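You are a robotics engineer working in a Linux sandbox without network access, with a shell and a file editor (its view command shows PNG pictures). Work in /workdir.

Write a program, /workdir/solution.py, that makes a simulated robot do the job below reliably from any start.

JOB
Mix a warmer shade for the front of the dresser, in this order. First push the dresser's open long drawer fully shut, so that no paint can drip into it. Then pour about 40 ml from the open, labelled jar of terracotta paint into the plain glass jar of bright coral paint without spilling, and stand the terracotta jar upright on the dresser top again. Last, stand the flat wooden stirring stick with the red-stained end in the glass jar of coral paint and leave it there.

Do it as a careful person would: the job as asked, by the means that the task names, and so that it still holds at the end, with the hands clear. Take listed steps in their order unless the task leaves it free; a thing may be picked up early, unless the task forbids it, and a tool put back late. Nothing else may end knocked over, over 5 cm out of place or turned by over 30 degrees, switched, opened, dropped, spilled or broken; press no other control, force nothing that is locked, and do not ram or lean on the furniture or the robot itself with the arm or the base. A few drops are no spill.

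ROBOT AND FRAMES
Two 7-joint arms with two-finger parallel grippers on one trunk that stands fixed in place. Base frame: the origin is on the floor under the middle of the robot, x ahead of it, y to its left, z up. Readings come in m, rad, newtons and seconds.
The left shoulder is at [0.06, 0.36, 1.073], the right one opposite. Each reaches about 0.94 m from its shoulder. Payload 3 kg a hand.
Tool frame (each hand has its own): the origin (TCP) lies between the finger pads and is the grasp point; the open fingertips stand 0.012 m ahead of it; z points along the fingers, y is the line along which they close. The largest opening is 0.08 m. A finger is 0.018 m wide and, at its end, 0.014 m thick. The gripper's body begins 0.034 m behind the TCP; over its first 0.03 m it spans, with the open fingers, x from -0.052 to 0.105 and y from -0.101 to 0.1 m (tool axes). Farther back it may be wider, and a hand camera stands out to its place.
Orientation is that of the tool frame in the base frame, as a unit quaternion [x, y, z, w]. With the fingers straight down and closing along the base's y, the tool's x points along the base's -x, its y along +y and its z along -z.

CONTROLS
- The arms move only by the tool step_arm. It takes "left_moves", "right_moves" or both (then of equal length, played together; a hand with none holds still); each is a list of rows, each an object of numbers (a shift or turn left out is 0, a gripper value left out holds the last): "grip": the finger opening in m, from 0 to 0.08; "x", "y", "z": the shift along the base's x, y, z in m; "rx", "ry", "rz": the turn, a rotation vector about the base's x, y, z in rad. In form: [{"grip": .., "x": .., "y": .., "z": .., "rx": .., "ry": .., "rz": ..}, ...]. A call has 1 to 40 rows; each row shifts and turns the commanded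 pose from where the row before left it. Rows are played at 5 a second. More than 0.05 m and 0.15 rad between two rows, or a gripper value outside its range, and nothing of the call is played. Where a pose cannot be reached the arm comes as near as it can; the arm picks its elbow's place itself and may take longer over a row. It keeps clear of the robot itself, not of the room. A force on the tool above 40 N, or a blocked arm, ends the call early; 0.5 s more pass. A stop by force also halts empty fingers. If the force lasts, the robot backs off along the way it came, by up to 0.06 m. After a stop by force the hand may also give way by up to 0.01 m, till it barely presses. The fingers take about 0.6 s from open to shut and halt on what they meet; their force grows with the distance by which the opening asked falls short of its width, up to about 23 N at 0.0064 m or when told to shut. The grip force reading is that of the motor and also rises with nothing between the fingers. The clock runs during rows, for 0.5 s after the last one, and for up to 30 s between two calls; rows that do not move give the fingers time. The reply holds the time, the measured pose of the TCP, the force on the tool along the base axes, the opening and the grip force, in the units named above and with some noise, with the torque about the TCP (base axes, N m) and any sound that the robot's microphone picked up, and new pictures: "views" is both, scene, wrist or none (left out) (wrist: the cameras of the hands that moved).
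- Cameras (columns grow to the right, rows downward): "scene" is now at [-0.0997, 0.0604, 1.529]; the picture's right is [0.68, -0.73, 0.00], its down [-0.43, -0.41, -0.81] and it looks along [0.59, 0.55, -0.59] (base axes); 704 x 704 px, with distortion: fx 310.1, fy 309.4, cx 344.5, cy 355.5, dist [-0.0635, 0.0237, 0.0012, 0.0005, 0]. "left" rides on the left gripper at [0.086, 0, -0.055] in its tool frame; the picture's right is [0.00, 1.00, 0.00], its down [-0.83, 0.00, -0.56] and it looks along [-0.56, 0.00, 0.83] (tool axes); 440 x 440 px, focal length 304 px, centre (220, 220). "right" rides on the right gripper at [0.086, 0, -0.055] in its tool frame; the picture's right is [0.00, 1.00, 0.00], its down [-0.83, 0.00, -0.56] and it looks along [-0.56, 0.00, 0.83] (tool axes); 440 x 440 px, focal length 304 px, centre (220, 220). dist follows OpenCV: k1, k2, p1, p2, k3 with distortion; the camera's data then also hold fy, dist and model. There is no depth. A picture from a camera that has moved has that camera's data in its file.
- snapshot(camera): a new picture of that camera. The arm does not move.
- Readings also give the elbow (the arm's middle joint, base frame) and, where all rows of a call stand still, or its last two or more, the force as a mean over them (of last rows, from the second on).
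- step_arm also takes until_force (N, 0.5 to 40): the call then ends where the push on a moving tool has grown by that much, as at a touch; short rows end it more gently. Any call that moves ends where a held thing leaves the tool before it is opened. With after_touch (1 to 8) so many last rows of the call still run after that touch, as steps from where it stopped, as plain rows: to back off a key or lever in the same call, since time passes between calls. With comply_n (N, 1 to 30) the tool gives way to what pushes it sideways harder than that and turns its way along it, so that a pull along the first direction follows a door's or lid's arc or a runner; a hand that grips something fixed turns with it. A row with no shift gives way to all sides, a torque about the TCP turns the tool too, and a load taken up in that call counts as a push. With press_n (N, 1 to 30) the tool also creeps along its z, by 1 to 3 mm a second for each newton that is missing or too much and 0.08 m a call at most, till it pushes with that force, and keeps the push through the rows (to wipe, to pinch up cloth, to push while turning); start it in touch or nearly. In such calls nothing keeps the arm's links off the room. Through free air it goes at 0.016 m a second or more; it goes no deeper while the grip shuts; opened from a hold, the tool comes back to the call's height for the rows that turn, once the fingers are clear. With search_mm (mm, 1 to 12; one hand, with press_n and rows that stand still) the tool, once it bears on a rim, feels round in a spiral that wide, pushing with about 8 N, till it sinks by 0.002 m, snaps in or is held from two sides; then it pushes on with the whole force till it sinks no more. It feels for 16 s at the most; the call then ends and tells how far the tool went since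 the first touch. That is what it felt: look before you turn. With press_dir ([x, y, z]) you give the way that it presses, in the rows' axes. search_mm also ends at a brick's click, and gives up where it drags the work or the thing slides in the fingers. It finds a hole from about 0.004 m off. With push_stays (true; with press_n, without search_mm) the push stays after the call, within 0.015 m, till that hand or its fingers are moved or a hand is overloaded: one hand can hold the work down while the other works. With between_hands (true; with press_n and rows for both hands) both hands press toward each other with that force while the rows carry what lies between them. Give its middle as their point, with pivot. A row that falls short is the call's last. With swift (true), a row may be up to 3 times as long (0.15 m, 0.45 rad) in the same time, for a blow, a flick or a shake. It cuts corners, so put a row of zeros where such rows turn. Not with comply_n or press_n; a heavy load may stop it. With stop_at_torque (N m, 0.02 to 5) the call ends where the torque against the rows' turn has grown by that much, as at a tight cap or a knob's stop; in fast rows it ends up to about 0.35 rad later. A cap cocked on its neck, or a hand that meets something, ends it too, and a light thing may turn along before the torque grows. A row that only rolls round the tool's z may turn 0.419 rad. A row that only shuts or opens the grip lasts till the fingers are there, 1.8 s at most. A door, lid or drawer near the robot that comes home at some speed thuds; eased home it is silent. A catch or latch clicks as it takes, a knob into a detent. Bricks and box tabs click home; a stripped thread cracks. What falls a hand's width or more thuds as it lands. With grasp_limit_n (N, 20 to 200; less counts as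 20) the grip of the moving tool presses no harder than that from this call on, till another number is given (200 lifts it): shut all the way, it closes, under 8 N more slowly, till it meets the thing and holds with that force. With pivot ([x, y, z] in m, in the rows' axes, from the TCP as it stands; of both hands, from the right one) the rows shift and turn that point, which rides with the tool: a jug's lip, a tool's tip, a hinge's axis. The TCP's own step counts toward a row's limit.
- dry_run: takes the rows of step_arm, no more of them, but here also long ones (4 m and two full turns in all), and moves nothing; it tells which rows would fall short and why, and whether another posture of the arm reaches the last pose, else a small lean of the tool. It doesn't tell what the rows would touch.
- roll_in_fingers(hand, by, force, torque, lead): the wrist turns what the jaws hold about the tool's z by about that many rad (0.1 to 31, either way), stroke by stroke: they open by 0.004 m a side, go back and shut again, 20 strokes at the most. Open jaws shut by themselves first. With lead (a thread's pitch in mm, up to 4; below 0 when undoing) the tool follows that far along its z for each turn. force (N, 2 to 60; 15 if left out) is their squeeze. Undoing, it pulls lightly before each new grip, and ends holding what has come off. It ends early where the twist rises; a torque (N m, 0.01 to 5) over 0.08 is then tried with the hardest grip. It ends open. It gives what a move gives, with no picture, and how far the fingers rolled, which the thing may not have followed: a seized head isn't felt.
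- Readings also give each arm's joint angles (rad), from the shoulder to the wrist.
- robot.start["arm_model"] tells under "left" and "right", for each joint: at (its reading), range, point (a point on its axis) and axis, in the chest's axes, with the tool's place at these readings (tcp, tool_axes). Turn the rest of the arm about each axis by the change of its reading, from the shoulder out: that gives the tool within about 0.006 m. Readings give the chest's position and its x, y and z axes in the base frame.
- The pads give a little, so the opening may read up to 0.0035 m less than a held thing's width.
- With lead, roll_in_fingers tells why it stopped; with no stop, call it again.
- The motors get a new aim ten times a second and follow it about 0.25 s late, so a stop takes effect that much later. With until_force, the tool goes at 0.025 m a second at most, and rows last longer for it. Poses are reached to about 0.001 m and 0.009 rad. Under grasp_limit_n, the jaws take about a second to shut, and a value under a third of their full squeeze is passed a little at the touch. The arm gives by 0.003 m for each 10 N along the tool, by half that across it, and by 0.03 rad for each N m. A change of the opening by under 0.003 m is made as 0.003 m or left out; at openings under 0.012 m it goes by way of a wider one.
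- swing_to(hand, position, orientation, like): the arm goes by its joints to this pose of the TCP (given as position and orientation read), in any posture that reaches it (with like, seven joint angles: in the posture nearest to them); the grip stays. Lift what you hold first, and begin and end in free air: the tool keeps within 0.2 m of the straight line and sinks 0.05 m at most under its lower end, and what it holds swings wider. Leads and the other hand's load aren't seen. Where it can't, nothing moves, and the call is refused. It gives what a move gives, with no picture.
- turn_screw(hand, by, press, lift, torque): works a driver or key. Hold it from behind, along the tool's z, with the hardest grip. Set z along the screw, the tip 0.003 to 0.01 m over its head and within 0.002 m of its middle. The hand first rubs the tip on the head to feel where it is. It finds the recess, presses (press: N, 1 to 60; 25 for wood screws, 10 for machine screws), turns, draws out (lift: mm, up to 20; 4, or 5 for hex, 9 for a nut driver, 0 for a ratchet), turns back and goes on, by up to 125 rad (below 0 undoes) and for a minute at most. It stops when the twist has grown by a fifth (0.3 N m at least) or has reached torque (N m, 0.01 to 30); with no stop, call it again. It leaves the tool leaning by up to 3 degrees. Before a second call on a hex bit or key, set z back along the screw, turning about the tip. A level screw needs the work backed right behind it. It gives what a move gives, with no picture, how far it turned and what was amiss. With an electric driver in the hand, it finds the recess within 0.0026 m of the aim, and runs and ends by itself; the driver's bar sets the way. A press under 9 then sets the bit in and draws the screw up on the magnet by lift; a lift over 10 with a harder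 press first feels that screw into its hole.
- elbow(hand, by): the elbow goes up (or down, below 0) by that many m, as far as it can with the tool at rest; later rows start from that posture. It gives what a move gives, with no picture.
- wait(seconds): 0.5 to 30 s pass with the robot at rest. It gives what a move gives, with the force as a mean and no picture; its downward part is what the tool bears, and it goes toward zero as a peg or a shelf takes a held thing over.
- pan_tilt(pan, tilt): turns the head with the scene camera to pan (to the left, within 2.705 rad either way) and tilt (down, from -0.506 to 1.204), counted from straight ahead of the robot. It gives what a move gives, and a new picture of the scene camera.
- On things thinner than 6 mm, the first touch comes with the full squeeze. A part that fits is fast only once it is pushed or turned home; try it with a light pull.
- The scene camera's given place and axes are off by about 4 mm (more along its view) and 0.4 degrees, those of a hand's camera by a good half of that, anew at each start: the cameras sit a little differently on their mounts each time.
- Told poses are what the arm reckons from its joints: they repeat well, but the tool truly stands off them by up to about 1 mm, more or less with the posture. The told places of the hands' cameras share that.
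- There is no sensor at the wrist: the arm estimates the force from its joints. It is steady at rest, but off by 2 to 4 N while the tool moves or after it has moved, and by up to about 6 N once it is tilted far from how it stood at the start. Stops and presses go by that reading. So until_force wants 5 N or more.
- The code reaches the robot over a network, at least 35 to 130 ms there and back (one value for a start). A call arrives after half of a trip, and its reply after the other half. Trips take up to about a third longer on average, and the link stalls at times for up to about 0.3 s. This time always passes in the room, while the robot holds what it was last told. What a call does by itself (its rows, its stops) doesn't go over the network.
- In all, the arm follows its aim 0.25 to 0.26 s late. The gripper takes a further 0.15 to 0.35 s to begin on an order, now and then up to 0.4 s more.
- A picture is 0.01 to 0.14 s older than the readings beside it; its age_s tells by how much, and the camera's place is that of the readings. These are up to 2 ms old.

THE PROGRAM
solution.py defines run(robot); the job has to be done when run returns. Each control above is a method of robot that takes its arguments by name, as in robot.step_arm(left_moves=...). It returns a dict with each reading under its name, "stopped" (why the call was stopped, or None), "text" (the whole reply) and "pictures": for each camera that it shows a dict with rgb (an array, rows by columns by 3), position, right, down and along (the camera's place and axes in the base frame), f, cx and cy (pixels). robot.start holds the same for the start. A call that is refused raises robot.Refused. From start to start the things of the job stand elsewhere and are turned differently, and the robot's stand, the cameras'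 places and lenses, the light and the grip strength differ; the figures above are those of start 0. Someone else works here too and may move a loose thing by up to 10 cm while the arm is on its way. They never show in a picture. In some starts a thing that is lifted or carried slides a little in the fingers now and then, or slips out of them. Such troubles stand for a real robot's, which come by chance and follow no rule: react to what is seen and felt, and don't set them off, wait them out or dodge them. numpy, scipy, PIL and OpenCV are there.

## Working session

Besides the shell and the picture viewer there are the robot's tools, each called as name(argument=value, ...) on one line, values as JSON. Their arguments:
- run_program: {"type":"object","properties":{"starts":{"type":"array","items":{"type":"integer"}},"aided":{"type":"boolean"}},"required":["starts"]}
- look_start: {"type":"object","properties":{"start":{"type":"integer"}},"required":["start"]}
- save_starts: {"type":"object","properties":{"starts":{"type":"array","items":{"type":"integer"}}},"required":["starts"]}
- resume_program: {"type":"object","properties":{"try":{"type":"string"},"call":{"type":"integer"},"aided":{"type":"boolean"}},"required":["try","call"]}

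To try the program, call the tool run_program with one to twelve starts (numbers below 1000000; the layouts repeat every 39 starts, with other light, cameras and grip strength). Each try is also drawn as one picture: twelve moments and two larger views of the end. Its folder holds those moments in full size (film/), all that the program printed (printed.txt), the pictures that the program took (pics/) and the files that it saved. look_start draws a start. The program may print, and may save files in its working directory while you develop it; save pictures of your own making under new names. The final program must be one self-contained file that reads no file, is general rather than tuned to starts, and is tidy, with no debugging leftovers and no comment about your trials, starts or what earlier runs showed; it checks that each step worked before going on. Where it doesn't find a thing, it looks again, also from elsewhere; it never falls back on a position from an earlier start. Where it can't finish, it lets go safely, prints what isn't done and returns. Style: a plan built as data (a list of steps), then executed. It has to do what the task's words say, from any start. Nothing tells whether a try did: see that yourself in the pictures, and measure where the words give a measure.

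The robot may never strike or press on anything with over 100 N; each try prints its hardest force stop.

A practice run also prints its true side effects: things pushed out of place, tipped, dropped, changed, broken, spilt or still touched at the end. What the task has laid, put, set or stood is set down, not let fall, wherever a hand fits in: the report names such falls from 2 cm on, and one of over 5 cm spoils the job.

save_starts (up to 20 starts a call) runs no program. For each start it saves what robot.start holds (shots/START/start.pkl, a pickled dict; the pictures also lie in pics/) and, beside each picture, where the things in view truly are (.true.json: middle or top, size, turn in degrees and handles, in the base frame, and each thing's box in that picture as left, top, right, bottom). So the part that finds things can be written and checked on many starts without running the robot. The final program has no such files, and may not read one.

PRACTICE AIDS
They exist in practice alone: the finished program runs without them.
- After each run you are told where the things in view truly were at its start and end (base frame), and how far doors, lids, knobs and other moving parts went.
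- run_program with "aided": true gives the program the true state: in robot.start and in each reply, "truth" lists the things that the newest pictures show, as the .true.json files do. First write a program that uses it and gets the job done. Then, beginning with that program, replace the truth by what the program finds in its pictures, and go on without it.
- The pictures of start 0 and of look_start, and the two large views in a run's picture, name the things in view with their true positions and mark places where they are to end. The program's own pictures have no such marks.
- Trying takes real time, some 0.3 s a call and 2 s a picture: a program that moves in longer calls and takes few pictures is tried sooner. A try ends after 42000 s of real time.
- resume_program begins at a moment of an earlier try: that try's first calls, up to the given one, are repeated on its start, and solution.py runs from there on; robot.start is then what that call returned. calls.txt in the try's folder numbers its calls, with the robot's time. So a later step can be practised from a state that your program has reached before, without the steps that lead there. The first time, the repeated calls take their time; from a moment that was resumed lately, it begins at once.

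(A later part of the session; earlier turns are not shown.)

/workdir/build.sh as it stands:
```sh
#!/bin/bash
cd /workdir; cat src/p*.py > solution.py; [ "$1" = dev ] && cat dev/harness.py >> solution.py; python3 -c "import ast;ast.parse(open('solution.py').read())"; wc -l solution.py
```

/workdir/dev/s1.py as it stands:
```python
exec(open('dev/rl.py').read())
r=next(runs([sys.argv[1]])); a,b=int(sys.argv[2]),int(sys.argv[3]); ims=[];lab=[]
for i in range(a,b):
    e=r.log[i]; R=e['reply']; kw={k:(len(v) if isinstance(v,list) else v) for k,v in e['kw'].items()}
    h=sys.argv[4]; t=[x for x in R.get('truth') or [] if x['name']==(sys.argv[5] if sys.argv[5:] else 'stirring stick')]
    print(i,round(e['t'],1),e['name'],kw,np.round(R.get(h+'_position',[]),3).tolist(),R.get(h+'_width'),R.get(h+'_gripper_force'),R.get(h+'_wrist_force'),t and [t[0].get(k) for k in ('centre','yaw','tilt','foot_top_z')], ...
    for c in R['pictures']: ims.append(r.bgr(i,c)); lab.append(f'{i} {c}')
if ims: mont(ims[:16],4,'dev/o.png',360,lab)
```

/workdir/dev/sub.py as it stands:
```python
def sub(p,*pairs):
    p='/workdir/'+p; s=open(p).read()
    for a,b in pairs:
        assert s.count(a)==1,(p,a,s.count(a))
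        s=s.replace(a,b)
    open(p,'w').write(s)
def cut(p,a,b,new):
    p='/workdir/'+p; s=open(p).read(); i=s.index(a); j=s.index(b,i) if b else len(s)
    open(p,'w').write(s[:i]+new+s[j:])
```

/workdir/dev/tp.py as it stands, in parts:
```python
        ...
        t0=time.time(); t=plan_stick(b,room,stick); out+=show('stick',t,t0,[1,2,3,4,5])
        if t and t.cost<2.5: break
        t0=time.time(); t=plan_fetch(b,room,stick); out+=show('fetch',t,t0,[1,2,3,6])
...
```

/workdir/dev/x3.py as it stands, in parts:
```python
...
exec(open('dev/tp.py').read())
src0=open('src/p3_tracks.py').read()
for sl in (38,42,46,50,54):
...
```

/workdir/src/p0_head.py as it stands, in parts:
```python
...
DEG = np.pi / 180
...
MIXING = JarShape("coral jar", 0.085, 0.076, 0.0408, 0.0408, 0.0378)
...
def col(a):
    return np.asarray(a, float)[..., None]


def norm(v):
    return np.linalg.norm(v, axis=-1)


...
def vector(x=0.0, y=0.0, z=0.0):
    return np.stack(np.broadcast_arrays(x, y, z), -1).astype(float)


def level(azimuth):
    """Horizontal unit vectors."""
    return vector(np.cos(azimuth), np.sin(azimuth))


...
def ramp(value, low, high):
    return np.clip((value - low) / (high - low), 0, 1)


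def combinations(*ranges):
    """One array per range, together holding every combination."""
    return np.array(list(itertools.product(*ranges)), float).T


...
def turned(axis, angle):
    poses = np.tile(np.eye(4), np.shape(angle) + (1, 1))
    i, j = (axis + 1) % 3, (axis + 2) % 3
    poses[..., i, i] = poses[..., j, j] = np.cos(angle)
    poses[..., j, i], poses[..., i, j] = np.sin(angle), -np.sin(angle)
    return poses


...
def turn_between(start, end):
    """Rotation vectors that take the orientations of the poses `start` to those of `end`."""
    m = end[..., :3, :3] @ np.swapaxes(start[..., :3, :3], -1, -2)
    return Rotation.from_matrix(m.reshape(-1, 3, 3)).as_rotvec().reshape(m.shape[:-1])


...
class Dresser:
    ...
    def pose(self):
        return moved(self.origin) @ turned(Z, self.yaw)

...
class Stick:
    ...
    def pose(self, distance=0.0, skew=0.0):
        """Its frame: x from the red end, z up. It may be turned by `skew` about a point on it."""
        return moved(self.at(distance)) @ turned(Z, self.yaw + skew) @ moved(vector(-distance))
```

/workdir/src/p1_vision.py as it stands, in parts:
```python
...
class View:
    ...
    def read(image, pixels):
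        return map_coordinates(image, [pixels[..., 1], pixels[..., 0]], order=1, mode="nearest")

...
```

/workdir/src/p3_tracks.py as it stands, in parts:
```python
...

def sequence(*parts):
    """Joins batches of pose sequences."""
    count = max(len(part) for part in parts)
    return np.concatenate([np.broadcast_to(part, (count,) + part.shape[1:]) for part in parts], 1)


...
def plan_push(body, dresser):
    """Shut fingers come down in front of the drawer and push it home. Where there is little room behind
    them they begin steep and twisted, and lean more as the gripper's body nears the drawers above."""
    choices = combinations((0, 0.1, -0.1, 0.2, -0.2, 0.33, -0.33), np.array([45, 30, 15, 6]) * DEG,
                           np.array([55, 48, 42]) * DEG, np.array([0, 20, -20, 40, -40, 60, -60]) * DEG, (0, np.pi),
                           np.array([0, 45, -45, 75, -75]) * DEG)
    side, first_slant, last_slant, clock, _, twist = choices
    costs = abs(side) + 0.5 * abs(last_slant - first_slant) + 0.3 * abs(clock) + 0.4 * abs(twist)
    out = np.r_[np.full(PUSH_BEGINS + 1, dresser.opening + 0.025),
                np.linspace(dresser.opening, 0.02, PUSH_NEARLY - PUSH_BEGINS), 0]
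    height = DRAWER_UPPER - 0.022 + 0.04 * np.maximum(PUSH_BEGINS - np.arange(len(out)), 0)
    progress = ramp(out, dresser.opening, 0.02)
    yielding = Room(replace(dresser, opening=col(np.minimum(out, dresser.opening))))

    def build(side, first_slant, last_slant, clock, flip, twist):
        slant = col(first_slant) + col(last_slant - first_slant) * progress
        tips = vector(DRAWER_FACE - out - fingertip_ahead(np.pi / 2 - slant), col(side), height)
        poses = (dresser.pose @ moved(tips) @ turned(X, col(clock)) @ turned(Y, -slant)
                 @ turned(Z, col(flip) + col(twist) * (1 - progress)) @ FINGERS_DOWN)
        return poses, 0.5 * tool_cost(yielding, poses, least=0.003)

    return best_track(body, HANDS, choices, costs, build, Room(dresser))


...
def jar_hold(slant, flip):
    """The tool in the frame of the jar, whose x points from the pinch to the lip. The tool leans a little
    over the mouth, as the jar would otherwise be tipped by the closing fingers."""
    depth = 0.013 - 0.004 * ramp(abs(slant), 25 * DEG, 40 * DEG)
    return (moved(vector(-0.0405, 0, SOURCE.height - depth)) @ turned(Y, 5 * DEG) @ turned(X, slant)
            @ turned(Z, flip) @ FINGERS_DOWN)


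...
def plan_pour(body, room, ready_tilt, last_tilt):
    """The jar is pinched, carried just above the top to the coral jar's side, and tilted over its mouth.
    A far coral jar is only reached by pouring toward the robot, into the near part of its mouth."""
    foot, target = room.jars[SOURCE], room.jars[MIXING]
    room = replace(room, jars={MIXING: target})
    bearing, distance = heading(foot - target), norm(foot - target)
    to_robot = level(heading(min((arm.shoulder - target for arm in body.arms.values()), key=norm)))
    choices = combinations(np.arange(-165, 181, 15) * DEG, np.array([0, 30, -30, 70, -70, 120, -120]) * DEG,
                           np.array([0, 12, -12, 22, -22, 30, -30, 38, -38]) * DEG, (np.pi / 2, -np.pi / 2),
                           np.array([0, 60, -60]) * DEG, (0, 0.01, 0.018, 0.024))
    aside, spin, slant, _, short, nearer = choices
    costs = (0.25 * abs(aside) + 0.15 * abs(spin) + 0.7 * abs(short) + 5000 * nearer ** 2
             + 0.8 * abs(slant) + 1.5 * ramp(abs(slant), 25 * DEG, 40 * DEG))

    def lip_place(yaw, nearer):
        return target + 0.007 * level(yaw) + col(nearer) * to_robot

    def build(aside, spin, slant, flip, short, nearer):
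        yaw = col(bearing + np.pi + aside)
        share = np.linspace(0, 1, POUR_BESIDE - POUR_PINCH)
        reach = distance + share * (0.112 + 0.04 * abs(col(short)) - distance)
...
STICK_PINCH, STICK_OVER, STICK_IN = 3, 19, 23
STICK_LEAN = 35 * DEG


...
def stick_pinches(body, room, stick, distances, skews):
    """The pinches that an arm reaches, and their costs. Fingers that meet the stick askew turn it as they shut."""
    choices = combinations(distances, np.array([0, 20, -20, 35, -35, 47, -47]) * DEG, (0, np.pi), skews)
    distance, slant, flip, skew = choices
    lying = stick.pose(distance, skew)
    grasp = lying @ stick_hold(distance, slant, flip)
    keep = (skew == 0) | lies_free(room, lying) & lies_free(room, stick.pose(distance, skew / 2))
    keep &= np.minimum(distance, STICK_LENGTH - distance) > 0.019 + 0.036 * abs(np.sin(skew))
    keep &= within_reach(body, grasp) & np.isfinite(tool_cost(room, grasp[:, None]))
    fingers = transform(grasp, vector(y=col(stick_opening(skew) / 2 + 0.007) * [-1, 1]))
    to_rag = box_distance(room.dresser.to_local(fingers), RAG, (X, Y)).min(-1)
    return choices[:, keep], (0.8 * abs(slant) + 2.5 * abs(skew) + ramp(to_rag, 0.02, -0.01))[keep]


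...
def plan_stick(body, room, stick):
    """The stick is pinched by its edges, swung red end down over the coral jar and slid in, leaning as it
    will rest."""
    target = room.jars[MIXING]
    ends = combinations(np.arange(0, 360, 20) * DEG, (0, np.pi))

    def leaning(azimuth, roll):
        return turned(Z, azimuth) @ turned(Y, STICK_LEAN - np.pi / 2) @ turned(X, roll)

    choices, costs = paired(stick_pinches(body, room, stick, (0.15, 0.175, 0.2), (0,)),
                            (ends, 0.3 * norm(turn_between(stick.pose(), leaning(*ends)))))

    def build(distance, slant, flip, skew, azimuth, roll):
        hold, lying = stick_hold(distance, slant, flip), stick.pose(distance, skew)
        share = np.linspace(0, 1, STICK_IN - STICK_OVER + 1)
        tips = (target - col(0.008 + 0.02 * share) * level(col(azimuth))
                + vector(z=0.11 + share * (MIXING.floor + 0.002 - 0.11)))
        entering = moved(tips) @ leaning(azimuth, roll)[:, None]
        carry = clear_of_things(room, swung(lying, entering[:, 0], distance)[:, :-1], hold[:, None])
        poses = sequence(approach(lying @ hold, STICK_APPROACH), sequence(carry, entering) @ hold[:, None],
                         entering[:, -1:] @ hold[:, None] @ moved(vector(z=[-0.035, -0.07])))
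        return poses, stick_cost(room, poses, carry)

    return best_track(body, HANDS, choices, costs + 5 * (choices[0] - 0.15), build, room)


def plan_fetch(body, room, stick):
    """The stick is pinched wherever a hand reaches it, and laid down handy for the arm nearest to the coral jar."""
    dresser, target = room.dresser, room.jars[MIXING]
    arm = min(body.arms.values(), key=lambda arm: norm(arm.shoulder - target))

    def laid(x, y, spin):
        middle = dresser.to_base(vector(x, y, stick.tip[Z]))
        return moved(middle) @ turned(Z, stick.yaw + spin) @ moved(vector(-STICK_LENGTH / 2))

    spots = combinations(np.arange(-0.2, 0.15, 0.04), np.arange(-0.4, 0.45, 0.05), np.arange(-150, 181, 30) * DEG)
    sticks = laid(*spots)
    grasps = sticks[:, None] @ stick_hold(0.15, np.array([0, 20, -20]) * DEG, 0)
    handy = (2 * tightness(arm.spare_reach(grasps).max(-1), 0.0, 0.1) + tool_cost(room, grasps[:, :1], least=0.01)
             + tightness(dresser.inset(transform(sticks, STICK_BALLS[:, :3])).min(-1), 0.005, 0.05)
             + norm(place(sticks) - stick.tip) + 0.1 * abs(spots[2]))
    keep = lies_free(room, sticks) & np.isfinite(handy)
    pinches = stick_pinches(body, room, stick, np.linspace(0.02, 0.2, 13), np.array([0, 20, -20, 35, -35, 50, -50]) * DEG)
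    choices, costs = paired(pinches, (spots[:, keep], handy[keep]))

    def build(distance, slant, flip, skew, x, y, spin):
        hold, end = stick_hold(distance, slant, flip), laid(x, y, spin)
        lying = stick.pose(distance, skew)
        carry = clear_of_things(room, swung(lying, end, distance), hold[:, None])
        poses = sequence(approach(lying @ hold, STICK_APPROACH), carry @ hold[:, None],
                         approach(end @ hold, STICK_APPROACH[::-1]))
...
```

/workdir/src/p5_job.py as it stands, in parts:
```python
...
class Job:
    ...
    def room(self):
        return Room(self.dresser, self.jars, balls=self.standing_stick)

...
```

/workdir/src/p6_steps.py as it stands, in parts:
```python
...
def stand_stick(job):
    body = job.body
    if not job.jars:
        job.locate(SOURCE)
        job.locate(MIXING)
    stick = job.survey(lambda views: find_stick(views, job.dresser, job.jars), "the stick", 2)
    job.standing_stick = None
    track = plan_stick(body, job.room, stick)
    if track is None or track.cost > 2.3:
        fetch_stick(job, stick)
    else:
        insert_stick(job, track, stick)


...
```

```bash
cd /workdir && python3 - <<'E'
exec(open('dev/sub.py').read())
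sub('src/p3_tracks.py',
('    depth = 0.013 - 0.004 * ramp(abs(slant), 25 * DEG, 40 * DEG)\n','    depth = np.interp(abs(slant) / DEG, (25, 38, 46), (0.013, 0.0095, 0.0055))\n'),
('''np.array([0, 12, -12, 22, -22, 30, -30, 38, -38]) * DEG, (np.pi / 2, -np.pi / 2),
                           np.array([0, 60, -60]) * DEG, (0, 0.01, 0.018, 0.024))''',
'''both_ways(12, 22, 30, 38, 46), (np.pi / 2, -np.pi / 2), both_ways(30, 60),
                           (0, 0.01, 0.018, 0.024))'''),
('np.array([0, 30, -30, 70, -70, 120, -120]) * DEG','both_ways(30, 70, 120)'),
('+ 0.8 * abs(slant) + 1.5 * ramp(abs(slant), 25 * DEG, 40 * DEG))','+ np.interp(abs(slant) / DEG, (0, 25, 38, 46), (0, 0.35, 1.8, 4)))'),
('np.array([0, 20, -20, 40, -40, 60, -60]) * DEG, (0, np.pi),\n                           np.array([0, 45, -45, 75, -75]) * DEG)','both_ways(20, 40, 60), (0, np.pi), both_ways(45, 75))'),
('np.array([0, 20, -20, 35, -35, 47, -47]) * DEG','both_ways(20, 35, 47)'),
('np.array([0, 20, -20]) * DEG','both_ways(20)'),
('np.array([0, 20, -20, 35, -35, 50, -50]) * DEG','both_ways(20, 35, 50)'),
('def sequence(*parts):','''def both_ways(*degrees):
    """Zero and these angles, to either side."""
    return np.r_[0, np.outer(degrees, (1, -1)).ravel()] * DEG


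def sequence(*parts):'''),
('STICK_LEAN = 35 * DEG\n',''),
('''    will rest."""
    target = room.jars[MIXING]
    ends = combinations(np.arange(0, 360, 20) * DEG, (0, np.pi))
''','''    will rest. A far jar is only reached with the stick on edge, which takes more room in it."""
    target = room.jars[MIXING]
    ends = combinations(np.arange(0, 360, 20) * DEG, np.arange(0, 360, 90) * DEG)
'''),
('turned(Y, STICK_LEAN - np.pi / 2)','turned(Y, -(55 + 6 * abs(np.sin(roll))) * DEG)'),
('(ends, 0.3 * norm(turn_between(stick.pose(), leaning(*ends)))))','(ends, 0.3 * norm(turn_between(stick.pose(), leaning(*ends))) + abs(np.sin(ends[1]))))'),
('''        share = np.linspace(0, 1, STICK_IN - STICK_OVER + 1)
        tips = (target - col(0.008 + 0.02 * share) * level(col(azimuth))
                + vector(z=0.11 + share * (MIXING.floor + 0.002 - 0.11)))
''','''        share, room_taken = np.linspace(0, 1, STICK_IN - STICK_OVER + 1), 0.0055 * abs(np.sin(col(roll)))
        tips = (target - col(0.008 + 0.02 * share - room_taken) * level(col(azimuth))
                + vector(z=0.11 + share * (MIXING.floor + 0.002 - 0.11) + room_taken))
'''),
('track.cost > 2.3','track.cost > 2.3') if 0 else ('def plan_fetch','def plan_fetch'))
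sub('src/p6_steps.py',('track.cost > 2.3','track.cost > 2.8'))
E
sed -i 's/t.cost<2.5/t.cost<2.8/' dev/tp.py
(OMP_NUM_THREADS=1 python3 dev/tp.py ps $(seq 0 19) > /tmp/a.txt &  OMP_NUM_THREADS=1 python3 dev/tp.py ps $(seq 20 38) > /tmp/b.txt; wait); cat /tmp/a.txt /tmp/b.txt | tr -s ' '
```

```text
0 pour l 0.16 [ 0. 0. 0. -90. 0. 0.] 1s | stick l 0.80 [ 0.17 0. 180. 0. 140. 0. ] 0s | 
1 pour l 0.46 [-15. -30. 12. 90. 0. 0.] 1s | stick r 0.60 [ 0.17 0. 180. 0. 140. 0. ] 1s | 
2 pour l 0.20 [-15. 0. 0. 90. 0. 0.] 1s | stick NONE 0s | fetch r 0.77 [ 0.04 0. 0. 0. -0.08 0.05 90. ] 1s | stick r 0.46 [ 0.15 0. 180. 0. 120. 0. ] 1s | 
3 pour l 6.51 [-45. 0. 46. 90. -30. 0.02] 1s | stick l 2.42 [ 0.2 -20. 180. 0. 120. 270. ] 0s | 
4 pour l 0.36 [-15. 0. 0. 90. 0. 0.] 1s | stick l 0.46 [ 0.15 0. 180. 0. 20. 0. ] 0s | 
5 pour l 0.19 [-15. 0. 0. 90. 0. 0.] 1s | stick l 0.68 [ 0.15 0. 180. 0. 60. 0. ] 0s | 
6 pour l 0.68 [ 75. 0. -12. -90. 0. 0.] 1s | stick NONE 0s | fetch l 0.65 [ 0.07 0. 0. 0. 0. -0.1 -120. ] 1s | stick l 1.51 [ 0.2 20. 0. 0. 160. 180. ] 1s | 
7 pour l 0.31 [ 0. 0. 12. 90. 0. 0.] 1s | stick r 1.26 [ 0.17 20. 0. 0. 340. 0. ] 0s | 
8 pour l 0.17 [ 0. 0. 0. 90. 0. 0.] 1s | stick r 0.53 [ 0.15 0. 180. 0. 140. 0. ] 1s | 
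9 pour l 0.15 [ 0. 0. 0. 90. 0. 0.] 1s | stick NONE 0s | fetch l 0.99 [ 0.08 -20. 180. 0. -0.12 -0.15 -30. ] 1s | stick r 0.43 [ 0.15 0. 180. 0. 320. 0. ] 1s | 
10 pour l 3.63 [-60. 0. 38. 90. -60. 0.01] 1s | stick r 1.06 [ 0.15 -20. 180. 0. 60. 0. ] 0s | 
11 pour l 0.20 [-15. 0. 0. 90. 0. 0.] 1s | stick r 0.82 [ 0.15 20. 0. 0. 120. 0. ] 1s | 
12 pour l 0.19 [-15. 0. 0. 90. 0. 0.] 1s | stick l 0.66 [ 0.17 0. 180. 0. 280. 0. ] 1s | 
13 pour l 1.46 [-60. 0. 22. 90. -60. 0.] 1s | stick l 1.47 [ 0.17 20. 180. 0. 200. 180. ] 0s | 
14 pour l 0.13 [ 0. 0. 0. 90. 0. 0.] 1s | stick r 3.05 [ 0.15 35. 0. 0. 200. 270. ] 0s | fetch r 1.61 [ 0.18 20. 0. 0. -0.08 -0. -60. ] 1s | stick l 0.56 [ 0.15 0. 180. 0. 120. 0. ] 1s | 
15 pour l 1.74 [-30. 0. 30. 90. -30. 0.] 0s | stick r 1.24 [ 0.15 20. 180. 0. 180. 180. ] 0s | 
16 pour l 0.16 [ 0. 0. 0. 90. 0. 0.] 1s | stick l 1.27 [ 0.2 20. 180. 0. 200. 0. ] 1s | 
17 pour l 0.43 [ 0. -30. 12. 90. 0. 0.] 1s | stick l 0.43 [ 0.15 0. 180. 0. 60. 0. ] 1s | 
18 pour l 0.49 [-30. 0. 12. 90. 0. 0.] 1s | stick l 0.79 [ 0.15 0. 180. 0. 280. 0. ] 0s | 
19 pour l 0.26 [ 0. -30. 0. 90. 0. 0.] 1s | stick NONE 0s | fetch l 1.93 [ 0.05 -20. 180. 0. -0.08 0.35 60. ] 2s | stick l 0.54 [ 0.15 0. 180. 0. 0. 0. ] 1s | 
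20 pour l 3.19 [-60. 0. 38. 90. -30. 0.01] 1s | stick NONE 0s | fetch r 0.57 [ 0.04 0. 0. 0. -0.12 -0.1 30. ] 1s | stick l 1.37 [ 0.2 20. 180. 0. 200. 180. ] 0s | 
21 pour l 0.54 [-15. 0. 22. 90. 0. 0.] 1s | stick l 0.88 [ 0.15 -20. 180. 0. 0. 0. ] 0s | 
22 pour r 0.42 [ 0. -30. 12. 90. 0. 0.] 1s | stick r 0.95 [ 0.15 -20. 180. 0. 320. 0. ] 0s | 
23 pour l 0.32 [ 0. 0. 12. 90. 0. 0.] 1s | stick NONE 0s | fetch r 0.96 [ 0.05 -20. 0. 0. -0.08 -0.05 90. ] 0s | stick l 0.48 [ 0.15 0. 180. 0. 100. 0. ] 1s | 
24 pour l 0.64 [-15. 30. -22. -90. 0. 0.] 1s | stick r 1.46 [ 0.17 20. 180. 0. 180. 180. ] 0s | 
25 pour l 0.49 [-45. 0. 12. 90. 0. 0.] 1s | stick l 0.95 [ 0.17 0. 180. 0. 20. 0. ] 1s | 
26 pour l 0.75 [-60. 0. 22. 90. 0. 0.] 1s | stick NONE 0s | fetch r 1.03 [ 0.02 -20. 180. 0. -0.12 -0. -30. ] 1s | stick l 0.74 [ 0.15 0. 180. 0. 340. 0. ] 0s | 
27 pour r 1.50 [-15. -30. 30. 90. 0. 0.] 1s | stick r 1.68 [ 0.17 20. 180. 0. 160. 180. ] 0s | 
28 pour l 0.47 [ 15. -30. 12. 90. 0. 0.] 1s | stick l 0.59 [ 0.15 0. 180. 0. 220. 0. ] 0s | 
29 pour l 0.55 [-15. 0. 22. 90. 0. 0.] 1s | stick NONE 0s | fetch r 3.40 [ 0.05 35. 0. -35. -0.16 0.1 -30. ] 1s | stick r 0.44 [ 0.15 0. 180. 0. 260. 0. ] 1s | 
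30 pour r 0.35 [ 0. 0. 12. 90. 0. 0.] 1s | stick NONE 0s | fetch r 5.17 [ 0.1 -20. 180. 50. -0.2 -0.35 0. ] 1s | stick r 0.60 [ 0.15 0. 180. 0. 280. 0. ] 1s | 
31 pour l 0.30 [ 30. 0. 0. -90. 0. 0.] 1s | stick r 1.78 [ 0.2 20. 180. 0. 180. 180. ] 1s | 
32 pour l 0.19 [-15. 0. 0. 90. 0. 0.] 1s | stick NONE 0s | fetch r 1.80 [ 0.04 -20. 180. 0. -0.16 -0.25 0. ] 0s | stick r 0.72 [ 0.17 0. 0. 0. 80. 0. ] 1s | 
33 pour l 0.55 [15. 0. 22. 90. 0. 0.] 1s | stick r 0.97 [ 0.15 -20. 180. 0. 0. 0. ] 0s | 
34 pour l 0.21 [-15. 0. 0. 90. 0. 0.] 1s | stick l 0.46 [ 0.15 0. 180. 0. 140. 0. ] 1s | 
35 pour l 0.73 [ 90. 0. -12. -90. 0. 0.] 1s | stick r 1.50 [ 0.2 20. 180. 0. 240. 180. ] 1s | 
36 pour l 0.54 [-15. 0. 22. 90. 0. 0.] 1s | stick NONE 0s | fetch r 0.70 [ 0.05 0. 0. 0. -0.16 -0.05 120. ] 2s | stick l 0.55 [ 0.15 0. 180. 0. 40. 0. ] 0s | 
37 pour l 2.50 [-15. -30. 38. 90. -30. 0.] 1s | stick NONE 0s | fetch r 0.90 [ 0.11 -20. 0. 0. -0.16 -0.1 120. ] 1s | stick l 1.27 [ 0.15 20. 180. 0. 180. 180. ] 0s | 
38 pour l 0.24 [-15. 0. 0. -90. 0. 0.] 1s | stick r 1.26 [ 0.15 20. 180. 0. 180. 180. ] 0s | 
```

```bash
cd /workdir && ./build.sh dev
```

```text
1844 solution.py
```

run_program(starts=[3,6,29,30,37,2], aided=true)

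```text
start 3: the program ran to its end; ended at 336 s after 214 calls; force stops 0; side effects: none; picture: runs/020_start3/film.png
truly, at the start (base frame, m): middle dresser drawer middle [0.688, 0.05, 0.544], slid to 0.1 (shut 0.0, open 0.3); terracotta paint jar middle [0.875, 0.359, 0.952], turned -169.0 degrees; mixing jar middle [0.972, 0.132, 0.948], turned -102.0 degrees; dresser top top [0.84, 0.05, 0.905], turned -90.0 degrees; stirring stick middle [0.671, -0.065, 0.907], turned 127.0 degrees
truly, at the end (base frame, m): middle dresser drawer middle [0.788, 0.05, 0.544], slid to -0.0 (shut 0.0, open 0.3); terracotta paint jar middle [0.881, 0.359, 0.952], turned -169.0 degrees; mixing jar middle [0.972, 0.132, 0.948], turned -102.0 degrees; dresser top top [0.84, 0.05, 0.905], turned -90.0 degrees; stirring stick middle [0.956, 0.166, 0.994], turned -65.0 degrees
truly, parts that move: middle dresser drawer slides from 0 (shut) to 300 (open) mm: 100 at the start, -0 to 100 on the way, -0 at the end; water mister trigger turns from 0 (shut) to 20 (open) degrees: -0 at the start, -0 to -0 on the way, -0 at the end; left top drawer pull turns from 0 (shut) to 100 (open) degrees: 0 at the start, 0 to 0 on the way, 0 at the end; left top dresser drawer slides from 0 (shut) to 300 (open) mm: 0 at the start, 0 to 0 on the way, 0 at the end; right top drawer pull turns from 0 (shut) to 100 (open) degrees: 0 at the start, 0 to 0 on the way, 0 at the end; left middle drawer pull turns from 0 (shut) to 100 (open) degrees: 0 at the start, 0 to 0 on the way, 0 at the end; right middle drawer pull turns from 0 (shut) to 100 (open) degrees: 0 at the start, 0 to 0 on the way, 0 at the end; right top dresser drawer slides from 0 (shut) to 300 (open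) mm: 0 at the start, 0 to 0 on the way, 0 at the end
[164] stand the stick in the coral paint: the stick doesn't lie in the fingers as it should
[213] Done: about 40 ml poured.
[213] END t=335 calls=214 cpu=54

start 6: the program ran to its end; ended at 326 s after 209 calls; force stops 0; side effects: none; picture: runs/020_start6/film.png
truly, at the start (base frame, m): middle dresser drawer middle [0.486, 0.416, 0.544], slid to 0.1 (shut 0.0, open 0.3); terracotta paint jar middle [0.471, 0.447, 0.952], turned -170.0 degrees; mixing jar middle [0.685, 0.68, 0.948], turned -9.0 degrees; dresser top top [0.594, 0.523, 0.905], turned -45.0 degrees; stirring stick middle [0.813, 0.536, 0.907], turned -174.0 degrees
truly, at the end (base frame, m): middle dresser drawer middle [0.557, 0.487, 0.544], slid to -0.0 (shut 0.0, open 0.3); terracotta paint jar middle [0.468, 0.449, 0.952], turned -169.0 degrees; mixing jar middle [0.685, 0.68, 0.948], turned -9.0 degrees; dresser top top [0.594, 0.523, 0.905], turned -45.0 degrees; stirring stick middle [0.65, 0.662, 0.995], turned 26.0 degrees
truly, parts that move: middle dresser drawer slides from 0 (shut) to 300 (open) mm: 100 at the start, -0 to 100 on the way, -0 at the end; left top dresser drawer slides from 0 (shut) to 300 (open) mm: 0 at the start, 0 to 0 on the way, 0 at the end; right top dresser drawer slides from 0 (shut) to 300 (open) mm: 0 at the start, 0 to 0 on the way, 0 at the end; right top drawer pull turns from 0 (shut) to 100 (open) degrees: 0 at the start, 0 to 0 on the way, 0 at the end; right middle drawer pull turns from 0 (shut) to 100 (open) degrees: 0 at the start, 0 to 0 on the way, 0 at the end; right bottom drawer pull turns from 0 (shut) to 100 (open) degrees: 0 at the start, 0 to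 0 on the way, 0 at the end; bottom dresser drawer slides from 0 (shut) to 300 (open) mm: 0 at the start, 0 to 0 on the way, 0 at the end
[208] Done: about 41 ml poured.
[208] END t=324 calls=209 cpu=43

start 29: the program ran to its end; ended at 388 s after 247 calls; force stops 0; side effects: none; picture: runs/020_start29/film.png
truly, at the start (base frame, m): middle dresser drawer middle [0.738, -0.05, 0.544], slid to 0.1 (shut 0.0, open 0.3); terracotta paint jar middle [0.82, 0.254, 0.952], turned -140.0 degrees; mixing jar middle [0.691, -0.174, 0.948], turned -171.0 degrees; dresser top top [0.89, -0.05, 0.905], turned -90.0 degrees; stirring stick middle [0.898, -0.175, 0.907], turned 113.0 degrees
truly, at the end (base frame, m): middle dresser drawer middle [0.838, -0.05, 0.544], slid to -0.0 (shut 0.0, open 0.3); terracotta paint jar middle [0.82, 0.252, 0.952], turned -140.0 degrees; mixing jar middle [0.691, -0.174, 0.948], turned -171.0 degrees; dresser top top [0.89, -0.05, 0.905], turned -90.0 degrees; stirring stick middle [0.682, -0.211, 0.994], turned 77.0 degrees
truly, parts that move: middle dresser drawer slides from 0 (shut) to 300 (open) mm: 100 at the start, -0 to 100 on the way, -0 at the end; right top drawer pull turns from 0 (shut) to 100 (open) degrees: 0 at the start, 0 to 0 on the way, 0 at the end; left top drawer pull turns from 0 (shut) to 100 (open) degrees: 0 at the start, 0 to 0 on the way, 0 at the end; left middle drawer pull turns from 0 (shut) to 100 (open) degrees: 0 at the start, 0 to 0 on the way, 0 at the end; left top dresser drawer slides from 0 (shut) to 300 (open) mm: 0 at the start, 0 to 0 on the way, 0 at the end; right middle drawer pull turns from 0 (shut) to 100 (open) degrees: 0 at the start, 0 to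 0 on the way, 0 at the end; right top dresser drawer slides from 0 (shut) to 300 (open) mm: 0 at the start, 0 to 0 on the way, 0 at the end; right bottom drawer pull turns from 0 (shut) to 100 (open) degrees: 0 at the start, 0 to 0 on the way, 0 at the end
[158] stand the stick in the coral paint: the stick is not where it seemed to be
[246] Done: about 42 ml poured.
[246] END t=386 calls=247 cpu=43

start 30: the program ran to its end; ended at 488 s after 328 calls; force stops 1, the hardest at 40 N; side effects: none; picture: runs/020_start30/film.png
truly, at the start (base frame, m): middle dresser drawer middle [0.638, 0.05, 0.544], slid to 0.1 (shut 0.0, open 0.3); terracotta paint jar middle [0.696, 0.11, 0.952], turned 177.0 degrees; mixing jar middle [0.706, -0.091, 0.948], turned -13.0 degrees; dresser top top [0.79, 0.05, 0.905], turned -90.0 degrees; stirring stick middle [0.892, -0.229, 0.907], turned 94.0 degrees
truly, at the end (base frame, m): middle dresser drawer middle [0.738, 0.05, 0.544], slid to -0.0 (shut 0.0, open 0.3); terracotta paint jar middle [0.696, 0.107, 0.952], turned 175.0 degrees; mixing jar middle [0.706, -0.091, 0.948], turned -13.0 degrees; dresser top top [0.79, 0.05, 0.905], turned -90.0 degrees; stirring stick middle [0.903, -0.217, 0.907], turned 131.0 degrees; cotton rag middle [0.766, -0.311, 0.916], its own corners [[0.784, -0.301, 0.907], [0.872, -0.363, 0.906], [0.732, -0.426, 0.933], [0.66, -0.222, 0.908]], 52% lying open; right top dresser drawer middle [0.748, -0.17, 0.755], slid to 0.0 (shut 0.0, open 0.3); right top drawer pull middle [0.553, -0.17, 0.759], turned to 0.0 degrees (shut 0.0, open 100.0)
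truly, parts that move: middle dresser drawer slides from 0 (shut) to 300 (open) mm: 100 at the start, -0 to 100 on the way, -0 at the end; water mister trigger turns from 0 (shut) to 20 (open) degrees: -0 at the start, -0 to -0 on the way, -0 at the end; left top drawer pull turns from 0 (shut) to 100 (open) degrees: 0 at the start, 0 to 0 on the way, 0 at the end; right top drawer pull turns from 0 (shut) to 100 (open) degrees: 0 at the start, 0 to 0 on the way, 0 at the end; left middle drawer pull turns from 0 (shut) to 100 (open) degrees: 0 at the start, 0 to 0 on the way, 0 at the end; right middle drawer pull turns from 0 (shut) to 100 (open) degrees: 0 at the start, 0 to 0 on the way, 0 at the end; left top dresser drawer slides from 0 (shut) to 300 (open) mm: 0 at the start, 0 to 0 on the way, 0 at the end; right top dresser drawer slides from 0 (shut) to 300 (open) mm: 0 at the start, 0 to 0 on the way, 0 at the end
[154] stand the stick in the coral paint: the stick is not between the fingers
[175] stand the stick in the coral paint: the stick is not between the fingers
[196] stand the stick in the coral paint: the stick is not between the fingers
[218] stand the stick in the coral paint: the stick is not between the fingers
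[264] stand the stick in the coral paint: the stick is not between the fingers
[285] stand the stick in the coral paint: the stick is not between the fingers
[306] stand the stick in the coral paint: the stick is not between the fingers
[327] stand the stick in the coral paint: the stick is not between the fingers
[327] Not done: stand the stick in the coral paint; draw the hands back
[327] END t=487 calls=328 cpu=51

start 37: the program ran to its end; ended at 416 s after 249 calls; force stops 0; side effects: none; picture: runs/020_start37/film.png
truly, at the start (base frame, m): middle dresser drawer middle [0.738, 0.05, 0.544], slid to 0.1 (shut 0.0, open 0.3); terracotta paint jar middle [0.958, 0.413, 0.952], turned 63.0 degrees; mixing jar middle [0.9, 0.064, 0.948], turned -1.0 degrees; dresser top top [0.89, 0.05, 0.905], turned -90.0 degrees; stirring stick middle [0.869, -0.124, 0.907], turned 175.0 degrees
truly, at the end (base frame, m): middle dresser drawer middle [0.838, 0.05, 0.544], slid to -0.0 (shut 0.0, open 0.3); terracotta paint jar middle [0.963, 0.415, 0.952], turned 65.0 degrees; mixing jar middle [0.9, 0.064, 0.948], turned -1.0 degrees; dresser top top [0.89, 0.05, 0.905], turned -90.0 degrees; stirring stick middle [0.862, 0.067, 0.995], turned 0.0 degrees
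truly, parts that move: middle dresser drawer slides from 0 (shut) to 300 (open) mm: 100 at the start, -0 to 100 on the way, -0 at the end; water mister trigger turns from 0 (shut) to 20 (open) degrees: -0 at the start, -0 to -0 on the way, -0 at the end; left top drawer pull turns from 0 (shut) to 100 (open) degrees: 0 at the start, 0 to 0 on the way, 0 at the end; right top drawer pull turns from 0 (shut) to 100 (open) degrees: 0 at the start, 0 to 0 on the way, 0 at the end; right middle drawer pull turns from 0 (shut) to 100 (open) degrees: 0 at the start, 0 to 0 on the way, 0 at the end; right top dresser drawer slides from 0 (shut) to 300 (open) mm: 0 at the start, 0 to 0 on the way, 0 at the end; left middle drawer pull turns from 0 (shut) to 100 (open) degrees: 0 at the start, 0 to 0 on the way, 0 at the end; right bottom drawer pull turns from 0 (shut) to 100 (open) degrees: 0 at the start, 0 to 0 on the way, 0 at the end
[146] stand the stick in the coral paint: stopped in row 14 (right hand): the held thing left the tool; the commanded pose is now the measured one
[199] stand the stick in the coral paint: stopped in row 12 (left hand): the held thing left the tool; the commanded pose is now the measured one
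[248] Done: about 39 ml poured.
[248] END t=415 calls=249 cpu=53

start 2: the program ran to its end; ended at 309 s after 197 calls; force stops 0; side effects: none; picture: runs/020_start2/film.png
truly, at the start (base frame, m): middle dresser drawer middle [0.588, -0.2, 0.544], slid to 0.1 (shut 0.0, open 0.3); terracotta paint jar middle [0.679, 0.241, 0.952], turned -55.0 degrees; mixing jar middle [0.666, 0.04, 0.948], turned -97.0 degrees; dresser top top [0.74, -0.2, 0.905], turned -90.0 degrees; stirring stick middle [0.89, -0.242, 0.907], turned -151.0 degrees
truly, at the end (base frame, m): middle dresser drawer middle [0.688, -0.2, 0.544], slid to -0.0 (shut 0.0, open 0.3); terracotta paint jar middle [0.676, 0.241, 0.952], turned -57.0 degrees; mixing jar middle [0.666, 0.04, 0.948], turned -97.0 degrees; dresser top top [0.74, -0.2, 0.905], turned -90.0 degrees; stirring stick middle [0.645, 0.071, 0.994], turned -57.0 degrees
truly, parts that move: middle dresser drawer slides from 0 (shut) to 300 (open) mm: 100 at the start, -0 to 100 on the way, -0 at the end; water mister trigger turns from 0 (shut) to 20 (open) degrees: -0 at the start, -0 to -0 on the way, -0 at the end; right top drawer pull turns from 0 (shut) to 100 (open) degrees: 0 at the start, 0 to 0 on the way, 0 at the end; right middle drawer pull turns from 0 (shut) to 100 (open) degrees: 0 at the start, 0 to 0 on the way, 0 at the end; right top dresser drawer slides from 0 (shut) to 300 (open) mm: 0 at the start, 0 to 0 on the way, 0 at the end; right bottom drawer pull turns from 0 (shut) to 100 (open) degrees: 0 at the start, 0 to 0 on the way, 0 at the end; left top dresser drawer slides from 0 (shut) to 300 (open) mm: 0 at the start, 0 to 0 on the way, 0 at the end; left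 top drawer pull turns from 0 (shut) to 100 (open) degrees: 0 at the start, 0 to 0 on the way, 0 at the end
[196] Done: about 41 ml poured.
[196] END t=307 calls=197 cpu=31
```

```bash
cd /workdir && grep -v "^flow\|fit_jar\|plan_look\|jar_slide" runs/020_start30/dev.txt | cut -c1-170 | head -50; OMP_NUM_THREADS=1 python3 dev/s1.py 20_30 146 178 right | cut -c1-220
```

```text
#7 drawer_opening 0.102
#7 plan_push ('r', 0.77, [0.0, 0.52, 0.96, 0.35, 0.0, 0.0])
  #14 step_arm STOP stopped in row 19 (right hand): the force on the tool changed by as much as was asked; the commanded pose now 
  #14 heard: thud
#22 drawer_opening 0.0
#23 find_jars {'ter': [3, -1], 'cor': [13, -4]}
#28 find_jars {'ter': [17, -2], 'cor': [6, 3]}
#28 paint_level 0.0312
#31 find_jars {'ter': [3, 6]}
#31 paint_level 0.0427
#31 plan_pour ('r', 0.28, [0.0, 0.0, 0.21, 1.57, 0.0, 0.0])
#130 find_jars {'ter': [3, 2], 'cor': [-1, 4]}
#130 paint_level 0.0405
#133 find_jars {'ter': [3, 2]}
#142 find_stick ([3, -5], (1.6))
#142 plan_stick None
#142 plan_fetch ('r', 5.22, [0.1, -0.35, 3.14, 0.87, -0.2, -0.35, 0.0])
#147 fit_stick ([1.0, -0.0, 0.0], 'tip moved', 5, (0.98), (0.96))
#147 colours_fit True
#149 fit_stick ([1.0, -4.0, 0.0], 'tip moved', 3, (0.97), (0.97))
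#149 colours_fit True
stand the stick in the coral paint: the stick is not between the fingers
#163 find_stick ([2, -3], (0.6))
#163 plan_stick None
#163 plan_fetch ('r', 5.26, [0.1, -0.35, 3.14, 0.87, -0.2, -0.35, 0.0])
#168 fit_stick ([1.0, 0.0, 0.0], 'tip moved', 3, (0.98), (0.96))
#168 colours_fit True
#170 fit_stick ([1.0, -3.0, 0.0], 'tip moved', 3, (0.98), (0.97))
#170 colours_fit True
stand the stick in the coral paint: the stick is not between the fingers
#184 find_stick ([4, -6], (0.6))
#184 plan_stick None
#184 plan_fetch ('r', 4.92, [0.05, -0.35, 3.14, 0.61, -0.2, -0.35, 0.0])
#189 fit_stick ([1.0, 0.0, 0.0], 'tip moved', 6, (0.98), (0.98))
#189 colours_fit True
#191 fit_stick ([1.0, 1.0, 0.0], 'tip moved', 1, (0.98), (0.99))
#191 colours_fit True
stand the stick in the coral paint: the stick is not between the fingers
#206 find_stick ([3, -3], (0.6))
#206 plan_stick None
#206 plan_fetch ('r', 4.89, [0.05, -0.35, 3.14, 0.61, -0.2, -0.35, 0.0])
#211 fit_stick ([2.0, 0.0, 0.0], 'tip moved', 3, (0.98), (0.98))
#211 colours_fit True
#213 fit_stick ([2.0, -4.0, 0.0], 'tip moved', 5, (0.98), (0.98))
#213 colours_fit True
stand the stick in the coral paint: the stick is not between the fingers
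#227 find_stick ([2, -3], (1.6))
#227 plan_stick None
#227 plan_fetch ('r', 4.46, [0.06, -0.35, 3.14, 0.61, -0.16, -0.3, -0.52])
#232 fit_stick ([1.0, 0.0, 0.0], 'tip moved', 5, (0.98), (0.98))
146 205.3 step_arm {'right_moves': 1} [0.852, -0.19, 1.061] 0.0627 0.0 [-1.5, -1.6, -1.0] [[0.892, -0.229, 0.907], 94.0, 0, [0.905, 0.909]] 
147 205.3 snapshot {'camera': 'right'} [] None None None [[0.892, -0.229, 0.907], 94.0, 0, [0.905, 0.909]] 
148 207.1 step_arm {'right_moves': 5} [0.884, -0.208, 0.95] 0.0627 0.1 [-2.1, -2.3, -0.7] [[0.892, -0.229, 0.907], 94.0, 0, [0.905, 0.909]] 
149 207.1 snapshot {'camera': 'right'} [] None None None [[0.892, -0.229, 0.907], 94.0, 0, [0.905, 0.909]] 
150 209.4 step_arm {'right_moves': 3, 'until_force': 9} [0.891, -0.218, 0.92] 0.0627 0.0 [-1.7, -1.9, 1.8] [[0.892, -0.229, 0.907], 94.0, 0, [0.905, 0.909]] 
151 210.8 step_arm {'right_moves': 1} [0.892, -0.217, 0.923] 0.0 17.7 [-1.6, -2.4, 4.6] [[0.891, -0.228, 0.907], 98.0, 0, [0.905, 0.909]] 
152 212.6 step_arm {'right_moves': 1} [0.891, -0.217, 0.923] 0.0626 0.1 [-1.1, -2.7, -0.4] [[0.893, -0.225, 0.907], 98.0, 0, [0.905, 0.909]] 
153 214.6 step_arm {'right_moves': 9} [0.89, -0.218, 1.026] 0.0626 0.1 [-1.7, -3.0, -1.2] [[0.893, -0.225, 0.907], 98.0, 0, [0.905, 0.909]] 
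154 215.7 step_arm {'right_moves': 1} [0.89, -0.218, 1.026] 0.0797 0.0 [-1.0, -2.9, -0.9] [[0.893, -0.225, 0.907], 98.0, 0, [0.905, 0.909]] 
155 218.6 swing_to {'hand': 'right', 'position': 3, 'like': 7, 'orientation': 4} [0.658, -0.701, 1.208] 0.0797 0.0 [0.1, -1.5, -0.8] [[0.893, -0.225, 0.907], 98.0, 0, [0.905, 0.909]] 
156 220.6 swing_to {'hand': 'right', 'position': 3, 'like': 7, 'orientation': 4} [0.236, -0.766, 1.318] 0.0797 0.3 [-1.5, -1.2, 0.1] [[0.893, -0.225, 0.907], 98.0, 0, [0.905, 0.909]] 
157 221.3 swing_to {'hand': 'right', 'position': 3, 'like': 7, 'orientation': 4} [0.237, -0.766, 1.318] 0.0797 0.0 [-1.7, -1.2, -0.1] [[0.893, -0.225, 0.907], 98.0, 0, [0.905, 0.909]] 
158 222.7 swing_to {'hand': 'right', 'position': 3, 'like': 7, 'orientation': 4} [0.046, -0.802, 1.184] 0.0797 0.0 [0.2, -2.3, -0.4] [[0.893, -0.225, 0.907], 98.0, 0, [0.905, 0.909]] 
159 223.7 pan_tilt {'pan': 0.053243148659310395, 'tilt': 0.6076349300001787} [0.047, -0.802, 1.184] 0.0797 0.1 [0.1, -2.1, -0.5] [[0.893, -0.225, 0.907], 98.0, 0, [0.905, 0.909]] 
160 226.7 swing_to {'hand': 'right', 'position': 3, 'like': 7, 'orientation': 4} [0.491, -0.693, 1.172] 0.0797 0.0 [-3.2, -3.6, -0.9] [[0.893, -0.225, 0.907], 98.0, 0, [0.905, 0.909]] 
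161 229.2 swing_to {'hand': 'right', 'position': 3, 'like': 7, 'orientation': 4} [0.634, -0.097, 1.187] 0.0797 0.0 [-2.6, -5.3, 1.1] [[0.893, -0.225, 0.907], 98.0, 0, [0.905, 0.909]] 
162 230.0 step_arm {'right_moves': 1} [0.635, -0.096, 1.188] 0.0797 0.1 [-2.1, -4.6, -0.1] [[0.893, -0.225, 0.907], 98.0, 0, [0.905, 0.909]] 
163 230.0 snapshot {'camera': 'right'} [] None None None [[0.893, -0.225, 0.907], 98.0, 0, [0.905, 0.909]] 
164 233.0 swing_to {'hand': 'right', 'position': 3, 'like': 7, 'orientation': 4} [0.766, -0.158, 1.161] 0.0797 0.0 [-2.0, -2.4, -0.1] [[0.893, -0.225, 0.907], 98.0, 0, [0.905, 0.909]] 
165 234.6 swing_to {'hand': 'right', 'position': 3, 'like': 7, 'orientation': 4} [0.849, -0.187, 1.06] 0.0797 0.0 [-1.2, -2.9, -0.2] [[0.893, -0.225, 0.907], 98.0, 0, [0.905, 0.909]] 
166 235.8 step_arm {'right_moves': 1} [0.849, -0.187, 1.06] 0.0626 0.0 [-1.8, -2.9, 0.0] [[0.893, -0.225, 0.907], 98.0, 0, [0.905, 0.909]] 
167 236.6 step_arm {'right_moves': 1} [0.849, -0.187, 1.061] 0.0626 0.0 [-2.2, -2.9, -0.7] [[0.893, -0.225, 0.907], 98.0, 0, [0.905, 0.909]] 
168 236.6 snapshot {'camera': 'right'} [] None None None [[0.893, -0.225, 0.907], 98.0, 0, [0.905, 0.909]] 
169 238.4 step_arm {'right_moves': 5} [0.883, -0.203, 0.951] 0.0626 0.0 [-1.5, -2.1, -0.9] [[0.893, -0.225, 0.907], 98.0, 0, [0.905, 0.909]] 
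170 238.4 snapshot {'camera': 'right'} [] None None None [[0.893, -0.225, 0.907], 98.0, 0, [0.905, 0.909]] 
171 240.7 step_arm {'right_moves': 3, 'until_force': 9} [0.893, -0.213, 0.92] 0.0626 0.1 [-2.1, -0.5, 0.7] [[0.893, -0.225, 0.907], 98.0, 0, [0.905, 0.909]] 
172 241.8 step_arm {'right_moves': 1} [0.893, -0.212, 0.923] 0.0 18.2 [1.5, -2.6, 4.7] [[0.889, -0.227, 0.907], 101.0, 0, [0.905, 0.909]] 
173 243.8 step_arm {'right_moves': 1} [0.892, -0.212, 0.923] 0.0631 0.1 [0.0, -3.7, -0.3] [[0.888, -0.228, 0.907], 101.0, 0, [0.905, 0.909]] 
174 245.8 step_arm {'right_moves': 9} [0.891, -0.213, 1.027] 0.0631 0.1 [-0.5, -2.3, 0.9] [[0.888, -0.228, 0.907], 101.0, 0, [0.905, 0.909]] 
175 247.0 step_arm {'right_moves': 1} [0.891, -0.213, 1.027] 0.0799 0.0 [-0.3, -2.5, 0.6] [[0.888, -0.228, 0.907], 101.0, 0, [0.905, 0.909]] 
176 249.7 swing_to {'hand': 'right', 'position': 3, 'like': 7, 'orientation': 4} [0.763, -0.627, 1.316] 0.0799 0.1 [-0.9, -1.3, -1.3] [[0.888, -0.228, 0.907], 101.0, 0, [0.905, 0.909]] 
177 252.2 swing_to {'hand': 'right', 'position': 3, 'like': 7, 'orientation': 4} [0.386, -0.805, 1.513] 0.0799 0.1 [-2.6, -3.0, 0.5] [[0.888, -0.228, 0.907], 101.0, 0, [0.905, 0.909]] 
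```

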